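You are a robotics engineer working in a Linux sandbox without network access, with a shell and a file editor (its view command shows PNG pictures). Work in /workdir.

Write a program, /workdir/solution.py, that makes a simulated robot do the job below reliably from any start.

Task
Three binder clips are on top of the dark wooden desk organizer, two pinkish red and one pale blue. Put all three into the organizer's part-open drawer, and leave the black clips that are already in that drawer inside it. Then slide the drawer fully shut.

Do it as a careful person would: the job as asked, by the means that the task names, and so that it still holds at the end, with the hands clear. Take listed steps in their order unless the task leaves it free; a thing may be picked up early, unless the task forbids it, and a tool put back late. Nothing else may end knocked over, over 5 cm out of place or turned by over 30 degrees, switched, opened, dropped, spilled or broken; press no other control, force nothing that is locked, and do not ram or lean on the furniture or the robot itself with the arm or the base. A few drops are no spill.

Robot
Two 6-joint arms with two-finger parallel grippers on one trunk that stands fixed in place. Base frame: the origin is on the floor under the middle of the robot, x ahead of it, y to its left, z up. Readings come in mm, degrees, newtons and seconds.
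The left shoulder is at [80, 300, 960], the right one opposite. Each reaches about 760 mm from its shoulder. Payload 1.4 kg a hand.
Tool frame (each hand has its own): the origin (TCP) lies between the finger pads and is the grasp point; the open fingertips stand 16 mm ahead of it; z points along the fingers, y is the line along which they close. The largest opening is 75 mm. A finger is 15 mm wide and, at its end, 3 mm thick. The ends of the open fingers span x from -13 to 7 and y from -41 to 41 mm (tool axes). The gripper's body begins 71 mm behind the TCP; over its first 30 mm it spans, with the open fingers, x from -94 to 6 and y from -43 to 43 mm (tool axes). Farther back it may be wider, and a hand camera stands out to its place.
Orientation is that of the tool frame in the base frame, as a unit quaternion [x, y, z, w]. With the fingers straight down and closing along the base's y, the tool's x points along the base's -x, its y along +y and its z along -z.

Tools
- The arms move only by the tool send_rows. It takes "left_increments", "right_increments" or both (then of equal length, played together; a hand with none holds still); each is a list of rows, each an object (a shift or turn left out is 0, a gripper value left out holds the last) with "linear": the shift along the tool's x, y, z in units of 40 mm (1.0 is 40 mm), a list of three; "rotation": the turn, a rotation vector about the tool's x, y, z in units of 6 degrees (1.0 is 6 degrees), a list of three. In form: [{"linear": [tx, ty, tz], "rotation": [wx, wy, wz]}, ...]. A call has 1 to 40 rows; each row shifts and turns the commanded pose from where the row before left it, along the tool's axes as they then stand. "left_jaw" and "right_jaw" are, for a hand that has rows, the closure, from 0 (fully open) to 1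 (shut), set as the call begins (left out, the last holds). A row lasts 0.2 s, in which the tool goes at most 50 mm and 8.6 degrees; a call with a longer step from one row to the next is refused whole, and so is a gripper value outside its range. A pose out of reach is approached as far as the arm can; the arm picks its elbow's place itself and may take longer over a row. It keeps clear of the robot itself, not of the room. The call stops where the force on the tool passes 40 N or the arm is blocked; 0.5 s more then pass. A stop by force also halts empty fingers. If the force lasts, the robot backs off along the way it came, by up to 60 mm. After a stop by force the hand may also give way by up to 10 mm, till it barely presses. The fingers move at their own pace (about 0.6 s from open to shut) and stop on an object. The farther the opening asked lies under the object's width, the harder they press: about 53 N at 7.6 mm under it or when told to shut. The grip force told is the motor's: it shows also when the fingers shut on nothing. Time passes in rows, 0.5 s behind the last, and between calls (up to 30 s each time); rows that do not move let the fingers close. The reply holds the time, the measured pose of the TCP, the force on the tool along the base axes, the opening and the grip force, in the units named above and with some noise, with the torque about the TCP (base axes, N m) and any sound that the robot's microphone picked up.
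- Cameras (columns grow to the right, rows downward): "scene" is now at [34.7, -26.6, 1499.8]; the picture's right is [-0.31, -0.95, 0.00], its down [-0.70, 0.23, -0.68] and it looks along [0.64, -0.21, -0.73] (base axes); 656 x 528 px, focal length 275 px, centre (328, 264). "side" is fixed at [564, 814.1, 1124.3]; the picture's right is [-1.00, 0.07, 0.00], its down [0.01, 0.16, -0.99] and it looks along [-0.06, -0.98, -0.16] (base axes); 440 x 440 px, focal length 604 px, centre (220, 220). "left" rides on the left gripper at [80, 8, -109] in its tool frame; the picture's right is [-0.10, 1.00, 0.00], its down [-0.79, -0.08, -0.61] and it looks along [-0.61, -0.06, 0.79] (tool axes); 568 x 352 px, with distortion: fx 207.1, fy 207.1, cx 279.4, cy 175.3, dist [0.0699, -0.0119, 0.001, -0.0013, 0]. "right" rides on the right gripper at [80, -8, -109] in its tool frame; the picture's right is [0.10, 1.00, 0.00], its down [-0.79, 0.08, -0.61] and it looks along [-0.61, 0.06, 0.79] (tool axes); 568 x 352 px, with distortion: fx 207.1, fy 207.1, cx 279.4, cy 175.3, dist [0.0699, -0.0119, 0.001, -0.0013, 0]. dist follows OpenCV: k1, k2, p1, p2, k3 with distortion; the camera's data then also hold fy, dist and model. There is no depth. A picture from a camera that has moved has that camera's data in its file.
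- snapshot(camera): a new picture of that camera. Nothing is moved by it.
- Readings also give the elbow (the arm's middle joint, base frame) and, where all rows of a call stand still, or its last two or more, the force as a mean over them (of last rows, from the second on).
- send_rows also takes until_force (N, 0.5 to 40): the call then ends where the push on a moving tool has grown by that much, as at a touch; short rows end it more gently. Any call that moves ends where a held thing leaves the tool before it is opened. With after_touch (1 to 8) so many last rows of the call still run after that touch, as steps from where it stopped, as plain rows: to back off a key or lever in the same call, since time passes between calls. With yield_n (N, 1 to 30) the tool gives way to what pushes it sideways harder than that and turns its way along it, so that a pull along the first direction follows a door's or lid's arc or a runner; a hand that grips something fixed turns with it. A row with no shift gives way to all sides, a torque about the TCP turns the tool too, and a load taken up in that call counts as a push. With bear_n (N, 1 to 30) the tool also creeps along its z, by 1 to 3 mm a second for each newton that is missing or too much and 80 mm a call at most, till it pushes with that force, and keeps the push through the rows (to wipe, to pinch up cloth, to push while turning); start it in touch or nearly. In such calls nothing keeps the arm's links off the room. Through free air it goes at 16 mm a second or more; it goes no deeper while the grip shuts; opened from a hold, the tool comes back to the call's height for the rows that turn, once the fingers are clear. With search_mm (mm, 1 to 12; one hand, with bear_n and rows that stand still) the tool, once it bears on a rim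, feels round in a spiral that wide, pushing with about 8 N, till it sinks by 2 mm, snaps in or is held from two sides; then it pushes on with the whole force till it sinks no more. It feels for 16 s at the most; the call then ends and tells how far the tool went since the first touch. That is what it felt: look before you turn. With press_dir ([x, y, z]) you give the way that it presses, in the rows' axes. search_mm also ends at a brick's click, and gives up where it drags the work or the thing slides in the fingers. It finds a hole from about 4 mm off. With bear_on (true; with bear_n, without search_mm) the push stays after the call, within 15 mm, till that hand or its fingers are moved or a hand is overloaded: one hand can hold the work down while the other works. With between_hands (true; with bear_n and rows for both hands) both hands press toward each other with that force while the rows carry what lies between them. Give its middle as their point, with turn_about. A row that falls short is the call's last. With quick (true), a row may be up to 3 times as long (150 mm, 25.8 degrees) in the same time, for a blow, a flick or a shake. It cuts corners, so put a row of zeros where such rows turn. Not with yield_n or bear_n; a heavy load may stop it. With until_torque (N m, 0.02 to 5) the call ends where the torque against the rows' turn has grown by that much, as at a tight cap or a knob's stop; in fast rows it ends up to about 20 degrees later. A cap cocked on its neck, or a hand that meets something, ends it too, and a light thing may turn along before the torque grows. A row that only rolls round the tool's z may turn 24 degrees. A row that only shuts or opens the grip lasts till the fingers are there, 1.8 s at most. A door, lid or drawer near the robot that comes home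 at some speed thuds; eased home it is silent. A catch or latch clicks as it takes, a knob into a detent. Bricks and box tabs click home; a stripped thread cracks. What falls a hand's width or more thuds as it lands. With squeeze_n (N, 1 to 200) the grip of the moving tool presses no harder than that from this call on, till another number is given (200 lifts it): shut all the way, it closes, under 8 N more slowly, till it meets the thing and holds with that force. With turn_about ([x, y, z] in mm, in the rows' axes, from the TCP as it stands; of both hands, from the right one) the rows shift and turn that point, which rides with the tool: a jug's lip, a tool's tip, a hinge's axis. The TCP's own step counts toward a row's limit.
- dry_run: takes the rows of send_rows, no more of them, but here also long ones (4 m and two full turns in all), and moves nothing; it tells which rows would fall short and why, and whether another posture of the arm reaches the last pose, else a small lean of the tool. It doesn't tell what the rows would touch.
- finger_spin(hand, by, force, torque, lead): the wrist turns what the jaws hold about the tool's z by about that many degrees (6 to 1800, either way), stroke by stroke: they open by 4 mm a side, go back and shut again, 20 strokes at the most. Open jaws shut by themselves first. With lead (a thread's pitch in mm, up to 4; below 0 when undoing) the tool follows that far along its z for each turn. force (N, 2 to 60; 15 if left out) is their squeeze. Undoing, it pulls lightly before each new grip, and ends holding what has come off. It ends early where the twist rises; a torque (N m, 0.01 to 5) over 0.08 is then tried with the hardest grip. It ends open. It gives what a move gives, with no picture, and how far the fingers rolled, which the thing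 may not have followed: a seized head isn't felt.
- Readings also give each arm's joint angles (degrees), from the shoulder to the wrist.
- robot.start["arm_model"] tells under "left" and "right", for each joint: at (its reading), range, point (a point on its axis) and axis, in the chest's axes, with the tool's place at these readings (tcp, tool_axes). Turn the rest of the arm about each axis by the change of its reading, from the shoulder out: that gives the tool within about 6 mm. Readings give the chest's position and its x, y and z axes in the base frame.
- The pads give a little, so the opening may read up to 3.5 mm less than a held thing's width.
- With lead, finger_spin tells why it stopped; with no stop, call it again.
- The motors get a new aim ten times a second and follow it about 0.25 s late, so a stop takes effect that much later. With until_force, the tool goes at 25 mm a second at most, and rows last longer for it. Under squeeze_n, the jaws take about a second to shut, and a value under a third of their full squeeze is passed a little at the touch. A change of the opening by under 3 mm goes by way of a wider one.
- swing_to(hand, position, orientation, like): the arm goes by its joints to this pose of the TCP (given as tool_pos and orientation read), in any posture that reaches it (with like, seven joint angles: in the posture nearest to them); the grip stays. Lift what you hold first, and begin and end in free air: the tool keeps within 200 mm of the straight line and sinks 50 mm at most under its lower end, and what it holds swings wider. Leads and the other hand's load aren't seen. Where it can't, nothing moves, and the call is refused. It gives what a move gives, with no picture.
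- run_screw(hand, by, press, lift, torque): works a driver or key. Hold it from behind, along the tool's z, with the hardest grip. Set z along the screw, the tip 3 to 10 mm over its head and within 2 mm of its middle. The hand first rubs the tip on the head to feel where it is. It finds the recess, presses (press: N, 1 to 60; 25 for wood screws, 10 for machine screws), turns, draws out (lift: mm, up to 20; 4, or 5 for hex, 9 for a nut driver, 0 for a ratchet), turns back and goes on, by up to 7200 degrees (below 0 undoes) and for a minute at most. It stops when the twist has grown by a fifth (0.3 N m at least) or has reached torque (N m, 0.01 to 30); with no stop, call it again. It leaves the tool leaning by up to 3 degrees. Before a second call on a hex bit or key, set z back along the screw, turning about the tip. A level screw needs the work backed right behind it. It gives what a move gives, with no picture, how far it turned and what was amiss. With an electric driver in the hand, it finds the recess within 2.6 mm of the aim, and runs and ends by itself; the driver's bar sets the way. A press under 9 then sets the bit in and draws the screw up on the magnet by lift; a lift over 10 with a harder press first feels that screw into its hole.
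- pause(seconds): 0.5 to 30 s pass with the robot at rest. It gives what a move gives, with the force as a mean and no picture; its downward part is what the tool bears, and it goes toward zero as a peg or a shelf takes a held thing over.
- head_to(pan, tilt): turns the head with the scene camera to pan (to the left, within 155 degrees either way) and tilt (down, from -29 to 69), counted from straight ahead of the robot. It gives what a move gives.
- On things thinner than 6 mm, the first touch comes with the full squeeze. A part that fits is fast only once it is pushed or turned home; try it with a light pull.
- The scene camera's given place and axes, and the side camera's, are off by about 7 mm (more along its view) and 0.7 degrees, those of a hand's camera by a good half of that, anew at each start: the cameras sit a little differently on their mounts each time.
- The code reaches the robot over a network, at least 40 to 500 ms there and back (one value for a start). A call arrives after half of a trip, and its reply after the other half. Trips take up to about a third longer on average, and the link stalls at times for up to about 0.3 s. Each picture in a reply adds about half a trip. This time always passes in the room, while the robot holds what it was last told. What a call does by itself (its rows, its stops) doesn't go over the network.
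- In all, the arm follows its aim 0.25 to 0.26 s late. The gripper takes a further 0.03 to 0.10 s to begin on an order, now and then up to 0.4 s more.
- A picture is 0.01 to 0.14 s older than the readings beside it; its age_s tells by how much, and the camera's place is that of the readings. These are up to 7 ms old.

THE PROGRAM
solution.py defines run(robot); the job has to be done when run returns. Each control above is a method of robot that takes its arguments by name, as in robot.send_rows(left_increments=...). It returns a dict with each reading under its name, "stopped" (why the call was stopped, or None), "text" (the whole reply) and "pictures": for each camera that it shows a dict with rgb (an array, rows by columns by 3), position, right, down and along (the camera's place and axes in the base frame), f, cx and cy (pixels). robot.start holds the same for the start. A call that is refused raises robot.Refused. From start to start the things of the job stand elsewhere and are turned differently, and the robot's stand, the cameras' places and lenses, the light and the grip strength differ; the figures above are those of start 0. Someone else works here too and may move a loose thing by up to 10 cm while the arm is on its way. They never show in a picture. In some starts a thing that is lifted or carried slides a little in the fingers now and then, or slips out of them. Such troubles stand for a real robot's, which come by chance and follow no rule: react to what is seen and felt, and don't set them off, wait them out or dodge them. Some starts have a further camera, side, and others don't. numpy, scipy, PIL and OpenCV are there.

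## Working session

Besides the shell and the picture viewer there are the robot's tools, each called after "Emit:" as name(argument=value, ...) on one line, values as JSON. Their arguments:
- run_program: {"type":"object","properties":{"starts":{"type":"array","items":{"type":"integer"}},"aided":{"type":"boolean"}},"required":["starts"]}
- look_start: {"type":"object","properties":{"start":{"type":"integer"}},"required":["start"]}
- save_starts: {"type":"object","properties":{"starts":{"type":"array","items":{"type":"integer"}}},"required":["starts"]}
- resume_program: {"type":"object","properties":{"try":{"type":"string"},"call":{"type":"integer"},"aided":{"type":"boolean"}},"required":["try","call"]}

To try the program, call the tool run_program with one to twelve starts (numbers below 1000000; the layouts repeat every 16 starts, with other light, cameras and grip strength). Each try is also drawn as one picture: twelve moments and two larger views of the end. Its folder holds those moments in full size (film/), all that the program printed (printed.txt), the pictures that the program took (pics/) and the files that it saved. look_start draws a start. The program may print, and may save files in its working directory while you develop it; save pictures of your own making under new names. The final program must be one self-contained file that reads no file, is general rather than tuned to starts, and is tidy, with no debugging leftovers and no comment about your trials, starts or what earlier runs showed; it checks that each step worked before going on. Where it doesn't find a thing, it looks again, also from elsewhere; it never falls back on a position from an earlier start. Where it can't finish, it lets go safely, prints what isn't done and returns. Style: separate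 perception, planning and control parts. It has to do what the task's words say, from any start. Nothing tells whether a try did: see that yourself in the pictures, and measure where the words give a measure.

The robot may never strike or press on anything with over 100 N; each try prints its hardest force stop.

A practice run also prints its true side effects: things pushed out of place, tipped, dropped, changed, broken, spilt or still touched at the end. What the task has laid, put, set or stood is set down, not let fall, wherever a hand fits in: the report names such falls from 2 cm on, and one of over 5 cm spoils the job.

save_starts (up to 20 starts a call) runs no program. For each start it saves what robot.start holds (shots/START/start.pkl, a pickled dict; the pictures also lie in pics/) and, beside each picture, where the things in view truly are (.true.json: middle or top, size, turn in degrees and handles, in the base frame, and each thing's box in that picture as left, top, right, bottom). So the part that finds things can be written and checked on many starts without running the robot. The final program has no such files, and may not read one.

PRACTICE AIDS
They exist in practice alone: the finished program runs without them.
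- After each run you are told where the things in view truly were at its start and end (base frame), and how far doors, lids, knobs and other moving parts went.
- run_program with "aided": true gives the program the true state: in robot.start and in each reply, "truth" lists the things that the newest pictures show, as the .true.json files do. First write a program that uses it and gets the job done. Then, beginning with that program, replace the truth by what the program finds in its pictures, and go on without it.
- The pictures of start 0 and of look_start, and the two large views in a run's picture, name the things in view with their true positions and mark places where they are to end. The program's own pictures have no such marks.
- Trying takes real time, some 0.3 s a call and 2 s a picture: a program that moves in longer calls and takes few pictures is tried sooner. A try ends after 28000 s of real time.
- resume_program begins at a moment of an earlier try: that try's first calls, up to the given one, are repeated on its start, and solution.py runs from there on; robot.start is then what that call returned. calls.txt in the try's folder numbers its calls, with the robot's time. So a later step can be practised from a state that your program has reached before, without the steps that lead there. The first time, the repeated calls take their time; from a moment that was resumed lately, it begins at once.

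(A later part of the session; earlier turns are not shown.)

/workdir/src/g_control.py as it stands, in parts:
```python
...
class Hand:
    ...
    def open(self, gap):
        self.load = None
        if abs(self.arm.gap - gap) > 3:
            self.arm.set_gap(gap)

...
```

```bash
cd /workdir; ls runs | tail -30; cat dev/spy.py; cat mk.sh; cat dev/sub.py; cat runs/017_start217/calls.txt | sed -n 1,60p
```

```text
015_start134
015_start135
015_start138
015_start140
015_start142
015_start143
016_start200
016_start201
016_start202
016_start203
016_start204
016_start205
016_start206
016_start207
016_start208
016_start209
016_start212
016_start213
017_start210
017_start211
017_start214
017_start215
017_start217
017_start218
017_start219
017_start220
017_start222
017_start223
017_start228
017_start229


import pickle,time,traceback
LOG=[];TR=open('trace.txt','w')
np.set_printoptions(precision=1,suppress=True,linewidth=200)
def say(*a): print(*a,file=TR,flush=True)
def hd(P): z=P.R[:,2];return '%s h%.0f t%.0f'%(P.p,np.degrees(np.arctan2(z[1],z[0])),np.degrees(np.arccos(-z[2])))
def th(t): return '%s%s%s y%.0f d%.1f'%(t.kind.colour[:3],t.pose.p.round().astype(int),'' if t.pose.R[2,2]>.9 else 'LYING',heading_of(t.pose.R[:,0]),t.doubt)
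class Spy:
    def __init__(s,robot): s._r=robot;s.start=robot.start;s.Refused=robot.Refused;LOG.append(('start',{},robot.start));s.n=0
    def __getattr__(s,name):
        f=getattr(s._r,name)
        def call(**kw):
            s.n+=1
            try: r=f(**kw)
            except s.Refused as e: LOG.append((name,kw,('refused',str(e))));say('REFUSED',e);raise
            LOG.append((name,kw,r))
            if r.get('stopped'): say('STOPPED',r['stopped'])
            t=r.get('text','')
            for w in ('thud','click','sound'):
                if w in t: say('SOUND',t[max(0,t.index(w)-40):t.index(w)+80].replace('\n',' '));break
            return r
        return call
def _wrap(cls,name,after):
    f=getattr(cls,name)
    def g(s,*a,**k):
        t=time.process_time()
        try: r=f(s,*a,**k)
        except Trouble as e: say('  TROUBLE in',name,e);raise
        after(s,r,a,k,time.process_time()-t);return r
    setattr(cls,name,g)
_look=Hand.look;_fit=Locator.fit;LAST={}
def _f(s,*a,**k): LAST['fit']=_fit(s,*a,**k);return LAST['fit']
Locator.fit=_f
def _things(sc): return [(t.kind.colour,t.pose.p,t.pose.R,t.doubt) for t in sc.things]
def look(s,**kw):
    p0=s.pose;n=len(LOG);l0=s.load
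    try: v=_look(s,**kw)
    except Trouble as e: say('  LOOK FAILED',s.side,'log',n);LOG.append(('badview',dict(side=s.side),LOG[n][2]));raise
    c=v.pose;P=s.pose;f=LAST['fit']
    v.log=dict(side=s.side,gap=s.arm.gap,inc=(s.in_camera.p,s.in_camera.R),pose=(c.p,c.R),op=s.scene.opening,support=f.support(),tool=(P.p,P.R),
        load=None if s.load is None else (s.load.kind.colour,s.load.pose.p,s.load.pose.R),marks=(f.marks.pixels,f.matched),org=(s.scene.organizer.p,s.scene.organizer.R),things=_things(s.scene))
    LOG.append(('view',v.log,LOG[n][2]))
    say('V%d'%(sum(e[0]=='view' for e in LOG)-1),s.side,hd(P),'sup %.2f/%d op %.1f'%(f.support(),len(f.marks),s.scene.opening),'corr',P.p-p0.p,'' if not kw else 'load NOFIT' if l0 is s.load else 'load %s'%(s.load.middle-l0.middle))
    return v
Hand.look=look
def _upd(s,r,a,k,t):
    if hasattr(a[0],'log'): a[0].log['things']=_things(s)
    say('     |',', '.join(th(t) for t in r))
_wrap(Scene,'update',_upd)
_wrap(Job,'close_in',lambda s,r,a,k,t:say('  close_in shift',r.p-a[2].p))
_wrap(Hand,'arrive',lambda s,r,a,k,t:r or say('  NOT ARRIVED'))
_wrap(Job,'free_hand',lambda s,r,a,k,t:say('  freed'))
_wrap(Job,'stow_clips',lambda s,r,a,k,t:say('STOWED',', '.join(th(t) for t in s.scene.things)))
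_wrap(Job,'shut_drawer',lambda s,r,a,k,t:say('SHUT'))
_wrap(Hand,'follow',lambda s,r,a,k,t:say('   go',len(a[0]),hd(s.pose),'err',s.pose.p-a[0].p[-1],'gap %.1f'%s.arm.gap))
_wrap(Hand,'grip',lambda s,r,a,k,t:say('  GRIP gap %.1f'%s.arm.gap,hd(s.pose)))
_wrap(Hand,'open',lambda s,r,a,k,t:say('  open %.0f -> %.1f'%(a[0],s.arm.gap),hd(s.pose)))
_wrap(Job,'find_scene',lambda s,r,a,k,t:say('scene',s.scene.organizer.p,'op %.0f'%s.scene.opening,', '.join(th(t) for t in s.scene.things),'hat',[(h.corners.min(0).round(),h.corners.max(0).round()) for h in s.scene.hat]))
_wrap(Job,'setting_near',lambda s,r,a,k,t:say('  setting',hd(r),'clear %.1f'%clearance(Pose.row([r]),a[0].planner.checks(a[0].arm.gap+12,s.scene.obstacles(),a[0].load,a[1][0,2]))[0],'fall %.1f'%(Thing(a[0].load.kind,r@a[0].load.pose).level-a[1][0,2])))
_ct=choose_transfer
def choose_transfer(scene,*a):
    say('SCENE',', '.join(th(t) for t in scene.things));t=time.process_time();w=_ct(scene,*a)
    say('PLAN',w.side,th(w.clip),w.grasp.hold,hd(w.grasp.tool),'%.1f'%w.grasp.cost,'->',hd(w.setting),'%.1f'%w.cost,'%.0fs'%(time.process_time()-t));return w
_run=run
def run(robot):
    try: _run(Spy(robot))
    except Exception: say(traceback.format_exc());print(traceback.format_exc()[-300:])
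    finally: pickle.dump(LOG,open('spy.pkl','wb'))
cd /workdir; cat src/*.py dev/spy.py > solution.py; python3 -c "import ast;ast.parse(open('solution.py').read())"
def sub(f,*pairs):
    s=open(f).read()
    for a,b in pairs:
        assert s.count(a)==1,(f,a,s.count(a))
        s=s.replace(a,b)
    open(f,'w').write(s)
def between(f,a,b,new):
    s=open(f).read();assert s.count(a)==1,(a,s.count(a));i=s.index(a);j=s.index(b,i) if b else len(s)
    open(f,'w').write(s[:i]+new+s[j:])
1 0.9 s send_rows
2 2.6 s send_rows
3 3.5 s send_rows
4 6.2 s send_rows
5 7.6 s head_to
6 7.8 s snapshot
7 22.2 s send_rows
8 22.4 s snapshot
9 38.3 s send_rows
10 38.5 s snapshot
11 49.9 s send_rows
12 54.7 s send_rows
13 55.0 s snapshot
14 77.6 s send_rows
15 79.1 s send_rows
16 85.8 s send_rows
17 86.0 s snapshot
18 92.9 s send_rows
19 93.1 s snapshot
20 96.8 s send_rows
21 99.3 s send_rows
22 100.8 s send_rows
23 103.6 s send_rows
24 103.8 s snapshot
25 122.6 s send_rows
26 122.8 s snapshot
27 130.5 s send_rows
28 130.7 s snapshot
29 134.3 s send_rows
30 134.6 s snapshot
31 138.1 s send_rows
32 140.6 s send_rows
33 142.1 s send_rows
34 144.9 s send_rows
35 145.1 s snapshot
36 163.5 s send_rows
37 163.7 s snapshot
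38 170.3 s send_rows
39 170.6 s snapshot
40 174.0 s send_rows
41 176.9 s send_rows
42 184.6 s send_rows
43 184.8 s snapshot
44 196.8 s send_rows
45 197.0 s snapshot
46 200.7 s send_rows
47 202.2 s send_rows
48 205.4 s send_rows
49 205.6 s snapshot
50 219.2 s send_rows
51 220.7 s send_rows
52 226.7 s send_rows
53 226.9 s snapshot
54 232.1 s send_rows
55 232.3 s snapshot
56 235.6 s send_rows
57 236.9 s send_rows
58 238.3 s send_rows
59 240.6 s send_rows
60 242.1 s send_rows
```

```bash
cd /workdir; cat runs/017_start228/trace.txt | cut -c1-220 | sed -n 1,140p
```

```text
     | gre[ -50 -106    0] y92 d5.2, red[-8 87  0] y75 d6.3, red[-80 100   0] y118 d6.7, blu[ 33 242   0] y45 d8.4
scene [710.5 -21.4 838.2] op 83 gre[ -50 -106    0] y92 d5.2, red[-8 87  0] y75 d6.3, red[-80 100   0] y118 d6.7, blu[ 33 242   0] y45 d8.4 hat [(array([  21., -313.,    5.]), array([165., -51.,  80.]))]
   go 18 [-235.3 -148.6  150.2] h0 t20 err [-0.3  1.4  0.2] gap 74.9
V0 right [-233.5 -147.8  148.6] h3 t20 sup 0.74/285 op 80.5 corr [ 1.8  0.8 -1.6] 
     | red[-81 102   0] y125 d2.8, red[-7 89  0] y76 d3.1, bla[ -71 -241  -74] y26 d3.2, bla[ -70 -120  -74] y137 d3.2, bla[ -96 -180  -74] y171 d3.3, bla[-95 -60 -74] y87 d3.7
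   go 18 [-173.6 -176.3   73.4] h59 t15 err [ 0.6 -0.1  3.4] gap 74.9
V1 right [-172.4 -176.7   75.5] h63 t15 sup 0.62/194 op 80.8 corr [ 1.2 -0.5  2.1] 
     | bla[-93 -63 -74] y93 d2.6, bla[ -94 -182  -74] y173 d2.6, bla[ -72 -121  -74] y134 d2.7, bla[ -74 -241  -74] y36 d3.5
   go 21 [-413.6 -388.7  172.4] h-11 t10 err [-0.2  0.3  1.4] gap 74.9
   go 19 [-216.5  182.5  160.7] h-0 t21 err [ 1.7 -0.7  0.7] gap 74.9
V2 left [-215.   187.7  157.3] h-4 t20 sup 0.75/253 op 80.7 corr [ 1.5  5.2 -3.3] 
     | red[-81 100   0] y120 d2.8, red[-5 86  0] y75 d3.2
SCENE gre[ -50 -106    0] y92 d5.2, red[-5 86  0] y75 d3.2, red[-81 100   0] y120 d2.8, blu[ 33 242   0] y45 d8.4, bla[ -74 -241  -74] y36 d3.5, bla[ -72 -121  -74] y134 d2.7, bla[ -94 -182  -74] y173 d2.6, bla[-93 -63 -
PLAN right red[-81 100   0] y120 d2.8 (0, 16.0, 34, 10, 0.8) [-90.   95.2  36.8] h30 t58 2.4 -> [-120.6 -247.7  -29.6] h-3 t40 4.0 12s
   go 19 [-417.9  437.6  179.1] h14 t10 err [0.  0.4 0.4] gap 74.9
  open 69 -> 68.8 [-414.3 -387.7  171.8] h-10 t9
   go 28 [-89.6  95.2  83.5] h30 t57 err [0.4 0.  1.6] gap 68.8
V3 right [-86.2  91.9  79.4] h29 t58 sup 0.88/139 op 80.7 corr [ 3.4 -3.3 -4.1] 
     | red[-7 88  0] y77 d2.6, red[-29 154   0] y137 d2.9
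  TROUBLE in stow_clips a clip is not where it was seen
  open 69 -> 68.8 [-86.2  91.9  79.4] h29 t58
   go 9 [-85.1  91.1 139.8] h29 t58 err [ 1.1 -0.8  0.4] gap 68.8
V4 right [-86.   91.1 140.2] h29 t58 sup 0.77/65 op 80.7 corr [-0.8  0.   0.4] 
     | red[-28 153   0] y131 d1.8, red[-7 88  0] y77 d2.6
  freed
SCENE gre[ -50 -106    0] y92 d5.2, red[-7 88  0] y77 d2.6, blu[ 33 242   0] y45 d8.4, bla[ -74 -241  -74] y36 d3.5, bla[ -72 -121  -74] y134 d2.7, bla[ -94 -182  -74] y173 d2.6, bla[-93 -63 -74] y93 d2.6, red[-28 153   
PLAN left red[-28 153   0] y131 d1.8 (1, 19.0, 32, 10, 0.8) [-35.3 159.7  35.3] h-44 t55 2.2 -> [-75.8  27.7  39.1] h12 t60 9.1 13s
   go 28 [-417.7 -385.6  172.9] h-10 t10 err [-0.7 -0.   1.2] gap 68.8
  open 50 -> 49.8 [-418.7  437.2  178.4] h14 t10
   go 25 [-36.2 159.8  80.3] h-44 t55 err [-0.9  0.1 -0. ] gap 49.8
V5 left [-30.8 156.   79.1] h-44 t54 sup 0.53/93 op 80.7 corr [ 5.4 -3.8 -1.1] 
     | red[-27 142   0] y129 d2.2, red[-5 69  0] y84 d3.5, blu[ 34 233   0] y31 d1.7
  open 50 -> 49.8 [-30.8 156.   79.1] h-44 t54
   go 7 [-34.5 149.   58.4] h-46 t55 err [-0.4  0.   0.6] gap 49.8
V6 left [-34.9 148.7  58. ] h-46 t55 sup 0.48/121 op 80.7 corr [-0.4 -0.3 -0.3] 
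  close_in shift [-0.4  2.   1.1]
   go 7 [-35.9 152.   35.2] h-46 t55 err [-1.4  0.9 -1.2] gap 49.8
  GRIP gap 17.4 [-36.8 151.8  34. ] h-46 t55
  setting [-77.6  27.3  36.7] h12 t60 clear 14.0 fall 3.0
   go 24 [-77.8  27.5 110.3] h12 t60 err [-0.2  0.2 -1.4] gap 17.4
V7 left [-76.7  29.3 107.2] h12 t60 sup 0.81/53 op 80.7 corr [ 1.1  1.8 -3.1] load [-1.2 -0.1  0.3]
     | red[-8 84  0] y79 d2.1
  setting [-78.6  27.2  35.5] h12 t60 clear 14.0 fall 3.0
   go 9 [-80.9  27.7  60.5] h12 t60 err [-2.3  0.5 -5.1] gap 17.4
V8 left [-76.4  31.6  57.7] h13 t60 sup 0.70/157 op 80.7 corr [ 4.5  3.8 -2.7] 
   go 7 [-79.7  27.2  36.1] h12 t60 err [-1.1  0.   0.6] gap 17.4
  open 29 -> 29.5 [-78.8  27.9  36.9] h12 t60
   go 11 [-78.7  29.4 124.8] h12 t60 err [ 0.1  1.4 -2.1] gap 29.5
V9 left [-78.5  28.1 124.1] h12 t60 sup 0.78/54 op 80.7 corr [ 0.2 -1.2 -0.7] 
     | red[-7 87  0] y76 d1.8
SCENE gre[ -50 -106    0] y92 d5.2, red[-7 87  0] y76 d1.8, blu[ 34 233   0] y31 d1.7, bla[ -74 -241  -74] y36 d3.5, bla[ -72 -121  -74] y134 d2.7, bla[ -94 -182  -74] y173 d2.6, bla[-93 -63 -74] y93 d2.6, red[-64  30   
PLAN right red[-64  30   0] y-168 d3.0 (1, 19.0, 30, 5, 0.0) [-71.   29.5  29. ] h7 t55 1.5 -> [-120.2 -247.8  -35.9] h-3 t40 3.7 14s
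   go 27 [-422.6  428.9  180.5] h12 t10 err [-2.1  0.7 -0.5] gap 29.5
  open 50 -> 49.8 [-419.  -384.7  172.4] h-9 t10
   go 28 [-70.8  30.4  76.9] h7 t55 err [0.3 0.8 2.9] gap 49.8
V10 right [-70.5  29.   76.2] h7 t55 sup 0.78/103 op 80.7 corr [ 0.3 -1.3 -0.7] 
     | red[-66  32   0] y12 d1.6, red[-7 87  0] y76 d1.8
  open 50 -> 49.8 [-70.5  29.   76.2] h7 t55
   go 7 [-72.2  32.3  54.2] h8 t55 err [0.4 1.3 2.7] gap 49.8
V11 right [-71.7  32.2  53.7] h8 t55 sup 0.68/172 op 80.7 corr [ 0.4 -0.1 -0.5] 
  close_in shift [ 5.6  1.4 -2.5]
   go 8 [-65.9  32.9  28.8] h8 t55 err [1.  0.6 2.3] gap 49.8
  GRIP gap 17.4 [-65.1  34.2  32.3] h8 t56
  setting [-117.8 -226.9  -31.6] h-3 t45 clear 7.7 fall 3.0
   go 28 [-129.2 -226.    44.2] h-3 t45 err [-0.1  0.3  0.8] gap 17.4
V12 right [-130.3 -223.8   43.9] h-3 t45 sup 0.68/177 op 81.1 corr [-1.1  2.2 -0.3] load [-1.7 -0.3 -4.5]
     | red[-7 87  0] y76 d1.8, bla[ -71 -121  -74] y130 d2.9, bla[ -71 -240  -74] y32 d3.3
  setting [-115.4 -226.7  -32.7] h-3 t45 clear 7.9 fall 7.0
   go 9 [-120.  -227.    -3.5] h-3 t45 err [-0.1 -0.5 -0.9] gap 17.4
V13 right [-121.4 -226.5   -3.1] h-3 t45 sup 0.62/234 op 80.9 corr [-1.3  0.4  0.5] 
   go 8 [-116.9 -227.1  -33.2] h-3 t45 err [-1.5 -0.4 -0.6] gap 17.4
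  open 29 -> 29.7 [-116.9 -226.4  -33. ] h-3 t45
   go 12 [-156.5 -223.5   55.5] h-3 t45 err [ 0.9  0.6 -1.5] gap 29.7
V14 right [-156.8 -225.4   55. ] h-3 t45 sup 0.77/228 op 81.5 corr [-0.3 -1.8 -0.4] 
     | red[-7 87  0] y76 d1.8
   go 12 [-235.3 -148.2  148.7] h-0 t20 err [-0.3  1.8 -1.3] gap 29.7
V15 right [-235.7 -148.9  148.8] h-1 t20 sup 0.76/279 op 81.3 corr [-0.4 -0.7  0.1] 
     | red[-7 87  0] y76 d1.8, bla[ -72 -120  -74] y135 d3.1, bla[ -95 -180  -74] y170 d3.1, bla[ -72 -242  -74] y21 d3.1, bla[-93 -63 -74] y93 d2.6
   go 18 [-168.4 -174.5   71.1] h60 t15 err [1.  0.5 1.1] gap 29.7
V16 right [-169.2 -173.6   72.6] h61 t15 sup 0.65/153 op 81.2 corr [-0.8  0.9  1.5] 
     | red[-122 -227  -74] y-2 d3.0, bla[ -95 -182  -74] y171 d2.5, bla[-94 -64 -74] y96 d2.8, bla[ -72 -121  -74] y134 d2.8, bla[ -73 -242  -74] y30 d3.5
   go 26 [-186.8 -164.2   56.5] h-53 t14 err [-3.9  0.9 -3.5] gap 29.7
V17 right [-187.4 -165.1   54.9] h-55 t14 sup 0.69/199 op 81.2 corr [-0.6 -0.9 -1.6] 
     | bla[ -71 -121  -74] y133 d2.2, bla[-93 -61 -74] y94 d2.6, bla[ -95 -182  -74] y171 d2.5, bla[-117 -277  -74] y33 d8.6
   go 20 [-188.  -121.5  132.4] h25 t21 err [2.7 1.7 2.4] gap 29.7
V18 right [-187.5 -122.1  132.3] h24 t21 sup 0.64/253 op 81.0 corr [ 0.5 -0.5 -0.1] 
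     | bla[ -71 -241  -74] y28 d2.8, bla[ -70 -121  -74] y133 d2.2, bla[-93 -59 -74] y96 d3.1, bla[-106 -179  -74] y-2 d3.5
   go 20 [-416.7 -381.9  172.6] h-8 t11 err [0.3 2.7 1.8] gap 29.7
   go 19 [-217.5  184.8  159.2] h-0 t20 err [ 0.7  1.6 -0.8] gap 29.5
V19 left [-217.3  186.4  160.9] h-0 t20 sup 0.74/251 op 80.8 corr [0.3 1.7 1.8] 
     | blu[ 34 242   0] y30 d8.5
SCENE gre[ -50 -106    0] y92 d5.2, red[-7 87  0] y76 d1.8, bla[ -71 -241  -74] y28 d2.8, bla[ -70 -121  -74] y133 d2.2, bla[-105 -179  -74] y-2 d3.5, bla[-93 -59 -74] y96 d3.1, red[-121 -227  -74] y-2 d3.0, bla[-116 -27
PLAN left red[-7 87  0] y76 d1.8 (0, 16.0, 34, 10, 0.8) [-16.4  89.4  37.3] h-14 t55 2.3 -> [-72.1  53.7  40.2] h-51 t60 10.1 4s
  open 69 -> 69.2 [-216.8  187.4  161. ] h-0 t20
   go 15 [-18.2  90.5  82.3] h-14 t54 err [-1.8  1.1  0. ] gap 69.2
V20 left [-18.3  90.5  81.7] h-14 t54 sup 0.71/59 op 80.8 corr [-0.1 -0.  -0.6] 
     | red[-5 82  0] y80 d1.5, blu[ 32 238   0] y35 d4.3
  open 69 -> 69.2 [-18.3  90.5  81.7] h-14 t54
   go 7 [-16.8  84.9  55.1] h-15 t54 err [-1.9  0.2 -4.7] gap 69.2
V21 left [-16.2  84.8  54.8] h-15 t54 sup 0.79/57 op 80.8 corr [ 0.6 -0.1 -0.3] 
  close_in shift [ 1.4 -0.4 -0.3]
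   go 6 [-14.2  83.3  37.9] h-15 t55 err [-0.8 -1.   0.9] gap 69.2
  GRIP gap 15.4 [-13.9  85.5  37.1] h-15 t55
  setting [-72.6  54.4  40.1] h-51 t60 clear 14.0 fall 3.0
   go 19 [-72.3  56.2 109.4] h-51 t59 err [ 0.4  1.8 -5.7] gap 15.4
V22 left [-72.9  56.5 106.7] h-51 t59 sup 0.36/66 op 80.8 corr [-0.6  0.3 -2.8] load [ 0.1 -0.4  0.3]
     | red[-121 -227  -74] y-2 d3.0
  setting [-72.9  55.2  40. ] h-51 t60 clear 14.0 fall 3.0
   go 8 [-74.3  54.2  71.7] h-52 t60 err [-1.5 -1.   1.7] gap 15.4
V23 left [-74.8  57.4  74.9] h-51 t60 sup 0.47/95 op 80.6 corr [-0.5  3.2  3.2] 
   go 8 [-74.3  55.5  38.3] h-51 t60 err [-1.4  0.3 -1.7] gap 15.4
  open 27 -> 27.3 [-74.4  56.9  37.9] h-51 t60
   go 11 [-75.3  57.8 122. ] h-51 t60 err [-1.   0.9 -5.9] gap 27.3
V24 left [-75.3  57.7 121.9] h-51 t60 sup 0.20/60 op 80.6 corr [ 0.  -0.1 -0.1] 
     | red[-121 -227  -74] y-2 d3.0
SCENE gre[ -50 -106    0] y92 d5.2, bla[ -71 -241  -74] y28 d2.8, bla[ -70 -121  -74] y133 d2.2, bla[-105 -179  -74] y-2 d3.5, bla[-93 -59 -74] y96 d3.1, red[-121 -227  -74] y-2 d3.0, bla[-116 -277  -74] y33 d8.6, blu[ 3
PLAN right red[-66  45   0] y38 d3.0 (1, 19.0, 30, 5, 0.0) [-70.9  39.6  29.6] h48 t50 2.5 -> [-116.8 -135.7  -37.1] h-3 t40 4.7 9s
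   go 26 [-421.9  427.3  181.1] h10 t10 err [-1.9 -0.1  0. ] gap 27.3
  open 50 -> 49.3 [-417.5 -381.3  172.6] h-7 t10
   go 28 [-68.5  41.8  77.3] h48 t50 err [2.4 2.2 2.7] gap 49.3
V25 right [-68.5  39.6  76.4] h48 t50 sup 0.79/115 op 80.6 corr [-0.1 -2.2 -0.9] 
     | red[-66  47   0] y41 d2.9, blu[ 32 238   0] y35 d4.3
  open 50 -> 49.3 [-68.5  39.6  76.4] h48 t50
   go 7 [-69.   42.2  54. ] h50 t53 err [1.5 0.3 2.2] gap 49.3
V26 right [-71.1  44.   53.4] h51 t53 sup 0.85/120 op 80.6 corr [-2.1  1.7 -0.6] 
  close_in shift [-0.2 -2.2  1.2]
   go 7 [-70.2  41.5  31.5] h51 t53 err [0.6 1.8 1. ] gap 49.3
  GRIP gap 17.4 [-70.2  42.6  33.2] h51 t53
  setting [-117.5 -135.9  -34.3] h-3 t40 clear 8.0 fall 3.0
   go 27 [-127.7 -135.2   42.1] h-3 t40 err [1.  0.1 1.4] gap 17.4
V27 right [-127.3 -133.2   41.3] h-3 t40 sup 0.73/217 op 80.9 corr [ 0.4  2.1 -0.7] load [-1.6  0.3  2.2]
     | bla[ -71 -121  -74] y130 d2.2, bla[ -73 -240  -74] y28 d2.5, bla[-93 -59 -74] y96 d3.1
  setting [-119.9 -136.   -34.1] h-3 t40 clear 7.7 fall 3.0
   go 9 [-125.  -135.9   -4.4] h-3 t40 err [-0.5 -0.2 -0.3] gap 17.4
V28 right [-125.7 -134.6   -3.7] h-3 t39 sup 0.70/338 op 80.7 corr [-0.8  1.4  0.7] 
   go 9 [-119.7 -132.8  -32.9] h-3 t40 err [0.3 3.1 1.2] gap 17.4
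   go 3 [-118.6 -134.4  -32.2] h-3 t40 err [1.3 1.6 1.9] gap 17.4
  open 29 -> 29.0 [-119.3 -133.6  -32.8] h-3 t40
   go 12 [-146.1 -131.4   52.9] h-3 t40 err [ 0.2  0.9 -4.4] gap 29.0
V29 right [-146.1 -132.5   52.1] h-2 t40 sup 0.78/262 op 81.1 corr [-0.1 -1.1 -0.8] 
```

```bash
cd /workdir; cat runs/017_start228/trace.txt | cut -c1-260 | sed -n 140,260p
```

```text
V29 right [-146.1 -132.5   52.1] h-2 t40 sup 0.78/262 op 81.1 corr [-0.1 -1.1 -0.8] 
     | 
SCENE gre[ -50 -106    0] y92 d5.2, bla[ -73 -240  -74] y28 d2.5, bla[ -71 -121  -74] y130 d2.2, bla[-106 -179  -74] y-2 d3.5, bla[-94 -59 -74] y96 d3.1, red[-121 -227  -74] y-2 d3.0, bla[-117 -277  -74] y33 d8.6, blu[ 32 238   0] y35 d4.3, red[-119 -134  -74]
PLAN left blu[ 32 238   0] y35 d4.3 (0, 16.0, 34, 10, 0.8) [ 24.9 245.6  35.5] h-45 t65 5.5 -> [-120.7  -51.   -26.5] h-12 t45 12.8 7s
   go 21 [-418.3 -383.5  173.5] h-11 t11 err [-1.7  1.5  2.4] gap 29.0
  open 60 -> 60.3 [-423.5  427.1  180.9] h10 t10
   go 25 [ 25.9 246.6  83.4] h-44 t65 err [1.  1.  2.9] gap 60.3
V30 left [ 25.1 246.6  81.3] h-44 t65 sup 0.61/44 op 81.1 corr [-0.8  0.  -2.1] 
     | blu[ 34 237   0] y36 d2.2
  open 60 -> 60.3 [ 25.1 246.6  81.3] h-44 t65
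   go 7 [ 19.  249.7  60. ] h-44 t65 err [-0.6 -1.   2. ] gap 60.3
V31 left [ 19.  249.7  60.2] h-44 t65 sup 0.38/52 op 81.1 corr [-0.   0.   0.2] 
  close_in shift [ 2.5 -0.9 -0.3]
   go 8 [ 27.7 243.6  32.5] h-44 t65 err [-1.8  0.8 -2.7] gap 60.3
   go 3 [ 27.8 242.   30.9] h-44 t65 err [-1.7 -0.8 -4.4] gap 60.3
   go 4 [ 29.8 245.   32.8] h-43 t65 err [ 0.3  2.3 -2.4] gap 60.3
  GRIP gap 14.5 [ 30.3 245.6  31.7] h-43 t65
  setting [-123.8  -51.6  -29. ] h-3 t45 clear 4.5 fall 7.0
   go 33 [-137.3  -50.4   46. ] h-4 t45 err [-2.2  0.7 -0. ] gap 12.3
V32 left [-136.2  -48.5   45.6] h-4 t45 sup 0.81/329 op 81.4 corr [ 1.   1.8 -0.4] load [-0.3 -0.1 -1.2]
     | bla[ -73 -240  -74] y28 d2.5, bla[ -72 -121  -74] y130 d2.2
  setting [-123.2  -51.6  -29.8] h-3 t45 clear 4.5 fall 7.0
   go 9 [-130.6  -48.7   -6.9] h-3 t45 err [-2.9  2.6 -7.1] gap 12.3
V33 left [-132.7  -49.8   -6.1] h-3 t44 sup 0.62/384 op 80.9 corr [-2.1 -1.   0.9] 
   go 7 [-125.2  -50.3  -33.3] h-3 t45 err [-2.   1.3 -3.5] gap 12.3
   go 4 [-125.4  -49.4  -36.6] h-3 t45 err [-2.2  2.3 -6.8] gap 12.3
   go 7 [-125.8  -49.3  -36.2] h-3 t45 err [-2.6  2.4 -6.4] gap 12.3
  NOT ARRIVED
   go 11 [-129.4  -46.4   16.9] h-2 t44 err [-3.6  2.9 -6.9] gap 12.3
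  setting [-116.   -91.9  -30.8] h-15 t50 clear 3.6 fall 7.0
   go 10 [-152.   -81.6   36.5] h-15 t49 err [-3.3  1.5 -7.7] gap 12.3
V34 left [-150.5  -80.2   36.4] h-15 t49 sup 0.72/295 op 81.5 corr [ 1.5  1.4 -0.1] load [-0.2  0.  -0.4]
     | 
  setting [-115.9  -91.8  -31.3] h-15 t50 clear 3.4 fall 7.0
   go 9 [-129.5  -87.3    0.7] h-15 t50 err [-0.6  1.   2. ] gap 12.0
V35 left [-130.9  -87.     1.5] h-15 t50 sup 0.56/290 op 81.2 corr [-1.4  0.4  0.8] 
   go 9 [-117.3  -90.9  -34.9] h-15 t50 err [-1.4  0.9 -3.6] gap 12.0
   go 4 [-117.6  -90.2  -35.3] h-15 t50 err [-1.8  1.6 -4.1] gap 12.0
   go 4 [-118.8  -91.6  -35.3] h-15 t50 err [-2.9  0.2 -4. ] gap 12.0
  open 24 -> 24.2 [-117.7  -92.3  -34.6] h-15 t50
   go 13 [-146.5  -83.4   46.9] h-15 t50 err [-2.7  2.  -8.4] gap 24.2
V36 left [-142.6  -81.7   46.3] h-16 t50 sup 0.59/275 op 82.5 corr [ 4.   1.7 -0.7] 
     | 
   go 28 [-422.2  428.9  181.4] h10 t10 err [-1.1  0.8 -1. ] gap 24.2
   go 21 [-167.4 -173.5   71.1] h60 t15 err [2.  1.4 1.1] gap 29.0
V37 right [-164.3 -175.1   72.6] h60 t15 sup 0.44/156 op 82.9 corr [ 3.1 -1.6  1.5] 
     | red[-120 -134  -74] y-5 d3.2, red[-123 -227  -74] y-2 d3.0, bla[ -94 -180  -74] y171 d2.5, bla[ -73 -121  -74] y130 d2.2, bla[-96 -62 -74] y108 d3.1, bla[ -74 -240  -74] y28 d2.5
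   go 26 [-185.4 -164.7   57.8] h-52 t15 err [-2.5  0.4 -2.2] gap 29.0
V38 right [-182.7 -165.7   57.1] h-54 t14 sup 0.69/195 op 83.3 corr [ 2.7 -1.1 -0.6] 
     | red[-121 -134  -74] y-5 d3.2, red[-124 -227  -74] y-2 d3.0, blu[-118  -90  -74] y57 d3.5, bla[ -72 -121  -74] y136 d2.3, bla[ -97 -179  -74] y-4 d2.8, bla[-94 -60 -74] y98 d3.0, bla[-119 -109  -74] y80 d4.9, bla[-120 -264  -74] y123 d7.0
STOWED gre[ -50 -106    0] y92 d5.2, bla[ -75 -240  -74] y28 d2.5, bla[ -72 -121  -74] y136 d2.3, bla[ -97 -179  -74] y-4 d2.8, bla[-94 -60 -74] y98 d3.0, red[-124 -227  -74] y-2 d3.0, bla[-120 -264  -74] y123 d7.0, red[-121 -134  -74] y-5 d3.2, blu[-118  -90 
  open 0 -> 0.1 [-182.1 -165.9   58.9] h-54 t14
   go 19 [-217.  -188.6  -52.8] h-0 t60 err [-1.8 -0.6 -2.7] gap 0.1
V39 right [-214.  -186.1  -51.7] h0 t60 sup 0.50/238 op 83.7 corr [2.9 2.5 1.1] 
   go 26 [-116.6 -186.8  -53.4] h0 t59 err [-2.7  1.2 -3.4] gap 0.1
V40 right [-118.9 -184.6  -53.5] h1 t59 sup 0.82/278 op 13.6 corr [-2.3  2.2 -0.1] 
   go 46 [-106.2 -187.2  -58.8] h1 t57 err [-9.4  0.8 -8.8] gap 0.1
   go 5 [-145.2 -189.1  -52.9] h-0 t60 err [ 1.6 -1.1 -2.8] gap 0.1
   go 17 [-233.9 -148.7  151.7] h1 t20 err [1.1 1.3 1.7] gap 0.1
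V41 right [-233.5 -149.7  150.5] h1 t20 sup 0.80/264 op -1.3 corr [ 0.5 -1.1 -1.2] 
     | 
SHUT
   go 18 [-414.2 -385.9  173. ] h-11 t11 err [ 0.8 -1.   2.2] gap 0.1
```

```bash
cd /workdir; cat > /tmp/a.py <<'E'
import pickle,sys,numpy as np
for r in sys.argv[1:]:
    L=pickle.load(open(f'runs/{r}/spy.pkl','rb'))
    t0=0
    for name,kw,rep in L:
        if name in('view','badview') or not isinstance(rep,dict): continue
        if name=='send_rows':
            s='left' if 'left_increments' in kw else 'right'
            if s+'_jaw' in kw:
                rows=kw[s+'_increments']
                print(r,s,'jaw %.2f'%kw[s+'_jaw'],kw.get('squeeze_n'),len(rows),'first',np.round(np.array(rows[0]['linear'])*40,1),'dt %.1f'%(rep['time_s']-t0),'gap',rep[s+'_finger_gap'],'F',rep[s+'_grasp_force'])
        t0=rep['time_s']
E
python3 /tmp/a.py 017_start217 017_start228 016_start200 | grep -v None
```

```text
Traceback (most recent call last):
  File "/tmp/a.py", line 12, in <module>
    t0=rep['time_s']
       ~~~^^^^^^^^^^
KeyError: 'time_s'
```

```bash
cd /workdir; python3 - <<'E'
import pickle
L=pickle.load(open('runs/017_start217/spy.pkl','rb'))
for name,kw,rep in L:
    if name=='send_rows' and 'squeeze_n' in kw:
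        print(rep.keys()); print(rep['text']); break
E
```

```text
dict_keys(['stopped', 'text', 'time_s', 'left_tool_pos', 'left_orientation', 'left_force', 'left_mean force', 'left_moment', 'left_finger_gap', 'left_grasp_force', 'left_joint angles', 'left_elbow', 'right_tool_pos', 'right_orientation', 'right_force', 'right_mean force', 'right_moment', 'right_finger_gap', 'right_grasp_force', 'right_joint angles', 'right_elbow', "right joints allow a turn about the tool's z of", 'chest position', 'chest axes', 'head pan, tilt', 'pictures'])
time_s: 99.3
left_tool_pos: [299.2, 419.7, 1020.0]
left_orientation: [-0.172, 0.981, 0.014, 0.085]
left_force: [1.9, 0.9, 0.6]
left_mean force: [2.03, 0.64, 0.7]
left_moment: [0.01, -0.02, 0.02]
left_finger_gap: 74.8
left_grasp_force: 0.0
left_joint angles: [-26.3, 0.1, 0.0, 94.4, 75.6, 88.8, -6.3]
left_elbow: [77.7, 308.9, 1224.5]
right_tool_pos: [619.9, 6.8, 876.9]
right_orientation: [-0.21, 0.896, 0.082, 0.382]
right_force: [-1.1, -0.1, 0.1]
right_mean force: [2.4, 1.44, 0.29]
right_moment: [0.02, 0.01, -0.01]
right_finger_gap: 25.1
right_grasp_force: 0.2
right_joint angles: [29.4, 58.6, 0.0, 50.3, 25.2, 92.9, 1.7]
right_elbow: [275.6, -182.8, 1098.1]
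right joints allow a turn about the tool's z of: [110.0, -120.0]
chest position: [0.2, -0.1, 960.0]
chest axes: [[1.0, 0.0, 0.0], [0.0, 1.0, 0.0], [0.0, 0.0, 1.0]]
head pan, tilt: [-0.1, 47.9]
```

```bash
cd /workdir; sed -i "s/^        t0=rep\['time_s'\]/        t0=rep.get('time_s',t0)/" /tmp/a.py; python3 /tmp/a.py 017_start217 017_start228 016_start200 016_start201 | grep -v None;  python3 /tmp/a.py 017_start228 | grep None
```

```text
017_start217 right jaw 1.00 28.0 8 first [-6.3 -0.1 -4.8] dt 2.5 gap 25.1 F 0.2
017_start217 right jaw 1.00 28.0 8 first [-8.9 -2.3 -6.7] dt 2.5 gap 24.7 F 0.0
017_start217 right jaw 1.00 28.0 8 first [-8.2  1.  -5.2] dt 2.9 gap 16.5 F 0.0
017_start217 left jaw 1.00 28.0 8 first [10.3  0.6  4.2] dt 2.3 gap 29.1 F 0.0
017_start217 left jaw 1.00 28.0 8 first [-3.6 -0.2 -2.4] dt 2.6 gap 17.6 F 27.9
017_start217 left jaw 1.00 28.0 8 first [-9.1  1.4 -5. ] dt 2.3 gap 29.7 F 0.0
017_start217 left jaw 1.00 28.0 8 first [ 4.6 -2.   2.8] dt 2.4 gap 25.9 F 0.0
017_start217 left jaw 1.00 28.0 8 first [-9.6 -3.4 -6.3] dt 2.4 gap 29.3 F 0.1
017_start217 left jaw 1.00 28.0 8 first [ 3.9 -1.3  2.5] dt 2.3 gap 28.2 F 0.1
017_start217 left jaw 1.00 28.0 8 first [-8.3 -3.5 -4.9] dt 2.4 gap 25.5 F 0.1
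017_start217 left jaw 1.00 28.0 8 first [-6.5 -1.8 -4.3] dt 2.4 gap 28.6 F 0.0
017_start217 left jaw 1.00 28.0 8 first [-7.  -1.4 -3.5] dt 2.6 gap 24.8 F 0.1
017_start228 left jaw 1.00 28.0 8 first [-6.5 -0.8 -4.3] dt 2.4 gap 17.4 F 24.1
017_start228 right jaw 1.00 28.0 8 first [-8.2  2.5 -5.1] dt 2.4 gap 17.4 F 24.7
017_start228 left jaw 1.00 28.0 8 first [-7.   1.6 -4.6] dt 3.0 gap 15.4 F 24.6
017_start228 right jaw 1.00 28.0 8 first [-10.1  -0.5  -4.1] dt 2.5 gap 17.4 F 25.8
017_start228 left jaw 1.00 28.0 8 first [14.4 -2.1  3.9] dt 2.4 gap 14.5 F 16.7
016_start200 right jaw 1.00 28.0 8 first [ 0.  0. -0.] dt 5.2 gap 15.7 F 27.7
016_start200 right jaw 1.00 28.0 8 first [0. 0. 0.] dt 4.2 gap 17.5 F 28.8
016_start200 right jaw 1.00 28.0 8 first [-0.  0.  0.] dt 4.0 gap 31.0 F 23.6
016_start201 right jaw 1.00 28.0 8 first [ 0. -0. -0.] dt 5.0 gap 15.8 F 29.1
016_start201 left jaw 1.00 28.0 8 first [0. 0. 0.] dt 4.8 gap 15.9 F 28.6
016_start201 left jaw 1.00 28.0 8 first [ 0.  0. -0.] dt 3.8 gap 17.4 F 28.3
017_start228 right jaw 0.08 None 4 first [-2.9  1.3 -0.1] dt 1.6 gap 68.8 F 0.0
017_start228 left jaw 0.34 None 4 first [-3.   0.3  1.2] dt 1.6 gap 49.8 F 0.0
017_start228 left jaw 0.61 None 4 first [-7.4 -0.3 -3.2] dt 1.6 gap 29.5 F 0.1
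017_start228 right jaw 0.34 None 4 first [-3.6 -0.2  0.2] dt 1.7 gap 49.8 F 0.1
017_start228 right jaw 0.61 None 4 first [-3.2  1.5 -3.9] dt 1.7 gap 29.7 F 0.1
017_start228 left jaw 0.08 None 4 first [ 0.6  3.5 -2.1] dt 8.4 gap 69.2 F 0.0
017_start228 left jaw 0.63 None 4 first [-6.8  0.8 -4.6] dt 1.6 gap 27.3 F 0.1
017_start228 right jaw 0.34 None 4 first [-2.6  2.   0.6] dt 1.7 gap 49.3 F 0.0
017_start228 right jaw 0.61 None 4 first [-0.3  3.   1. ] dt 1.6 gap 29.0 F 0.0
017_start228 left jaw 0.20 None 4 first [-2.5 -0.3  2.1] dt 1.6 gap 60.3 F 0.0
017_start228 left jaw 0.68 None 4 first [-4.7 -0.7 -3.8] dt 1.6 gap 24.2 F 0.0
017_start228 right jaw 1.00 None 4 first [0.7 1.  3.8] dt 9.4 gap 0.1 F 40.2
```

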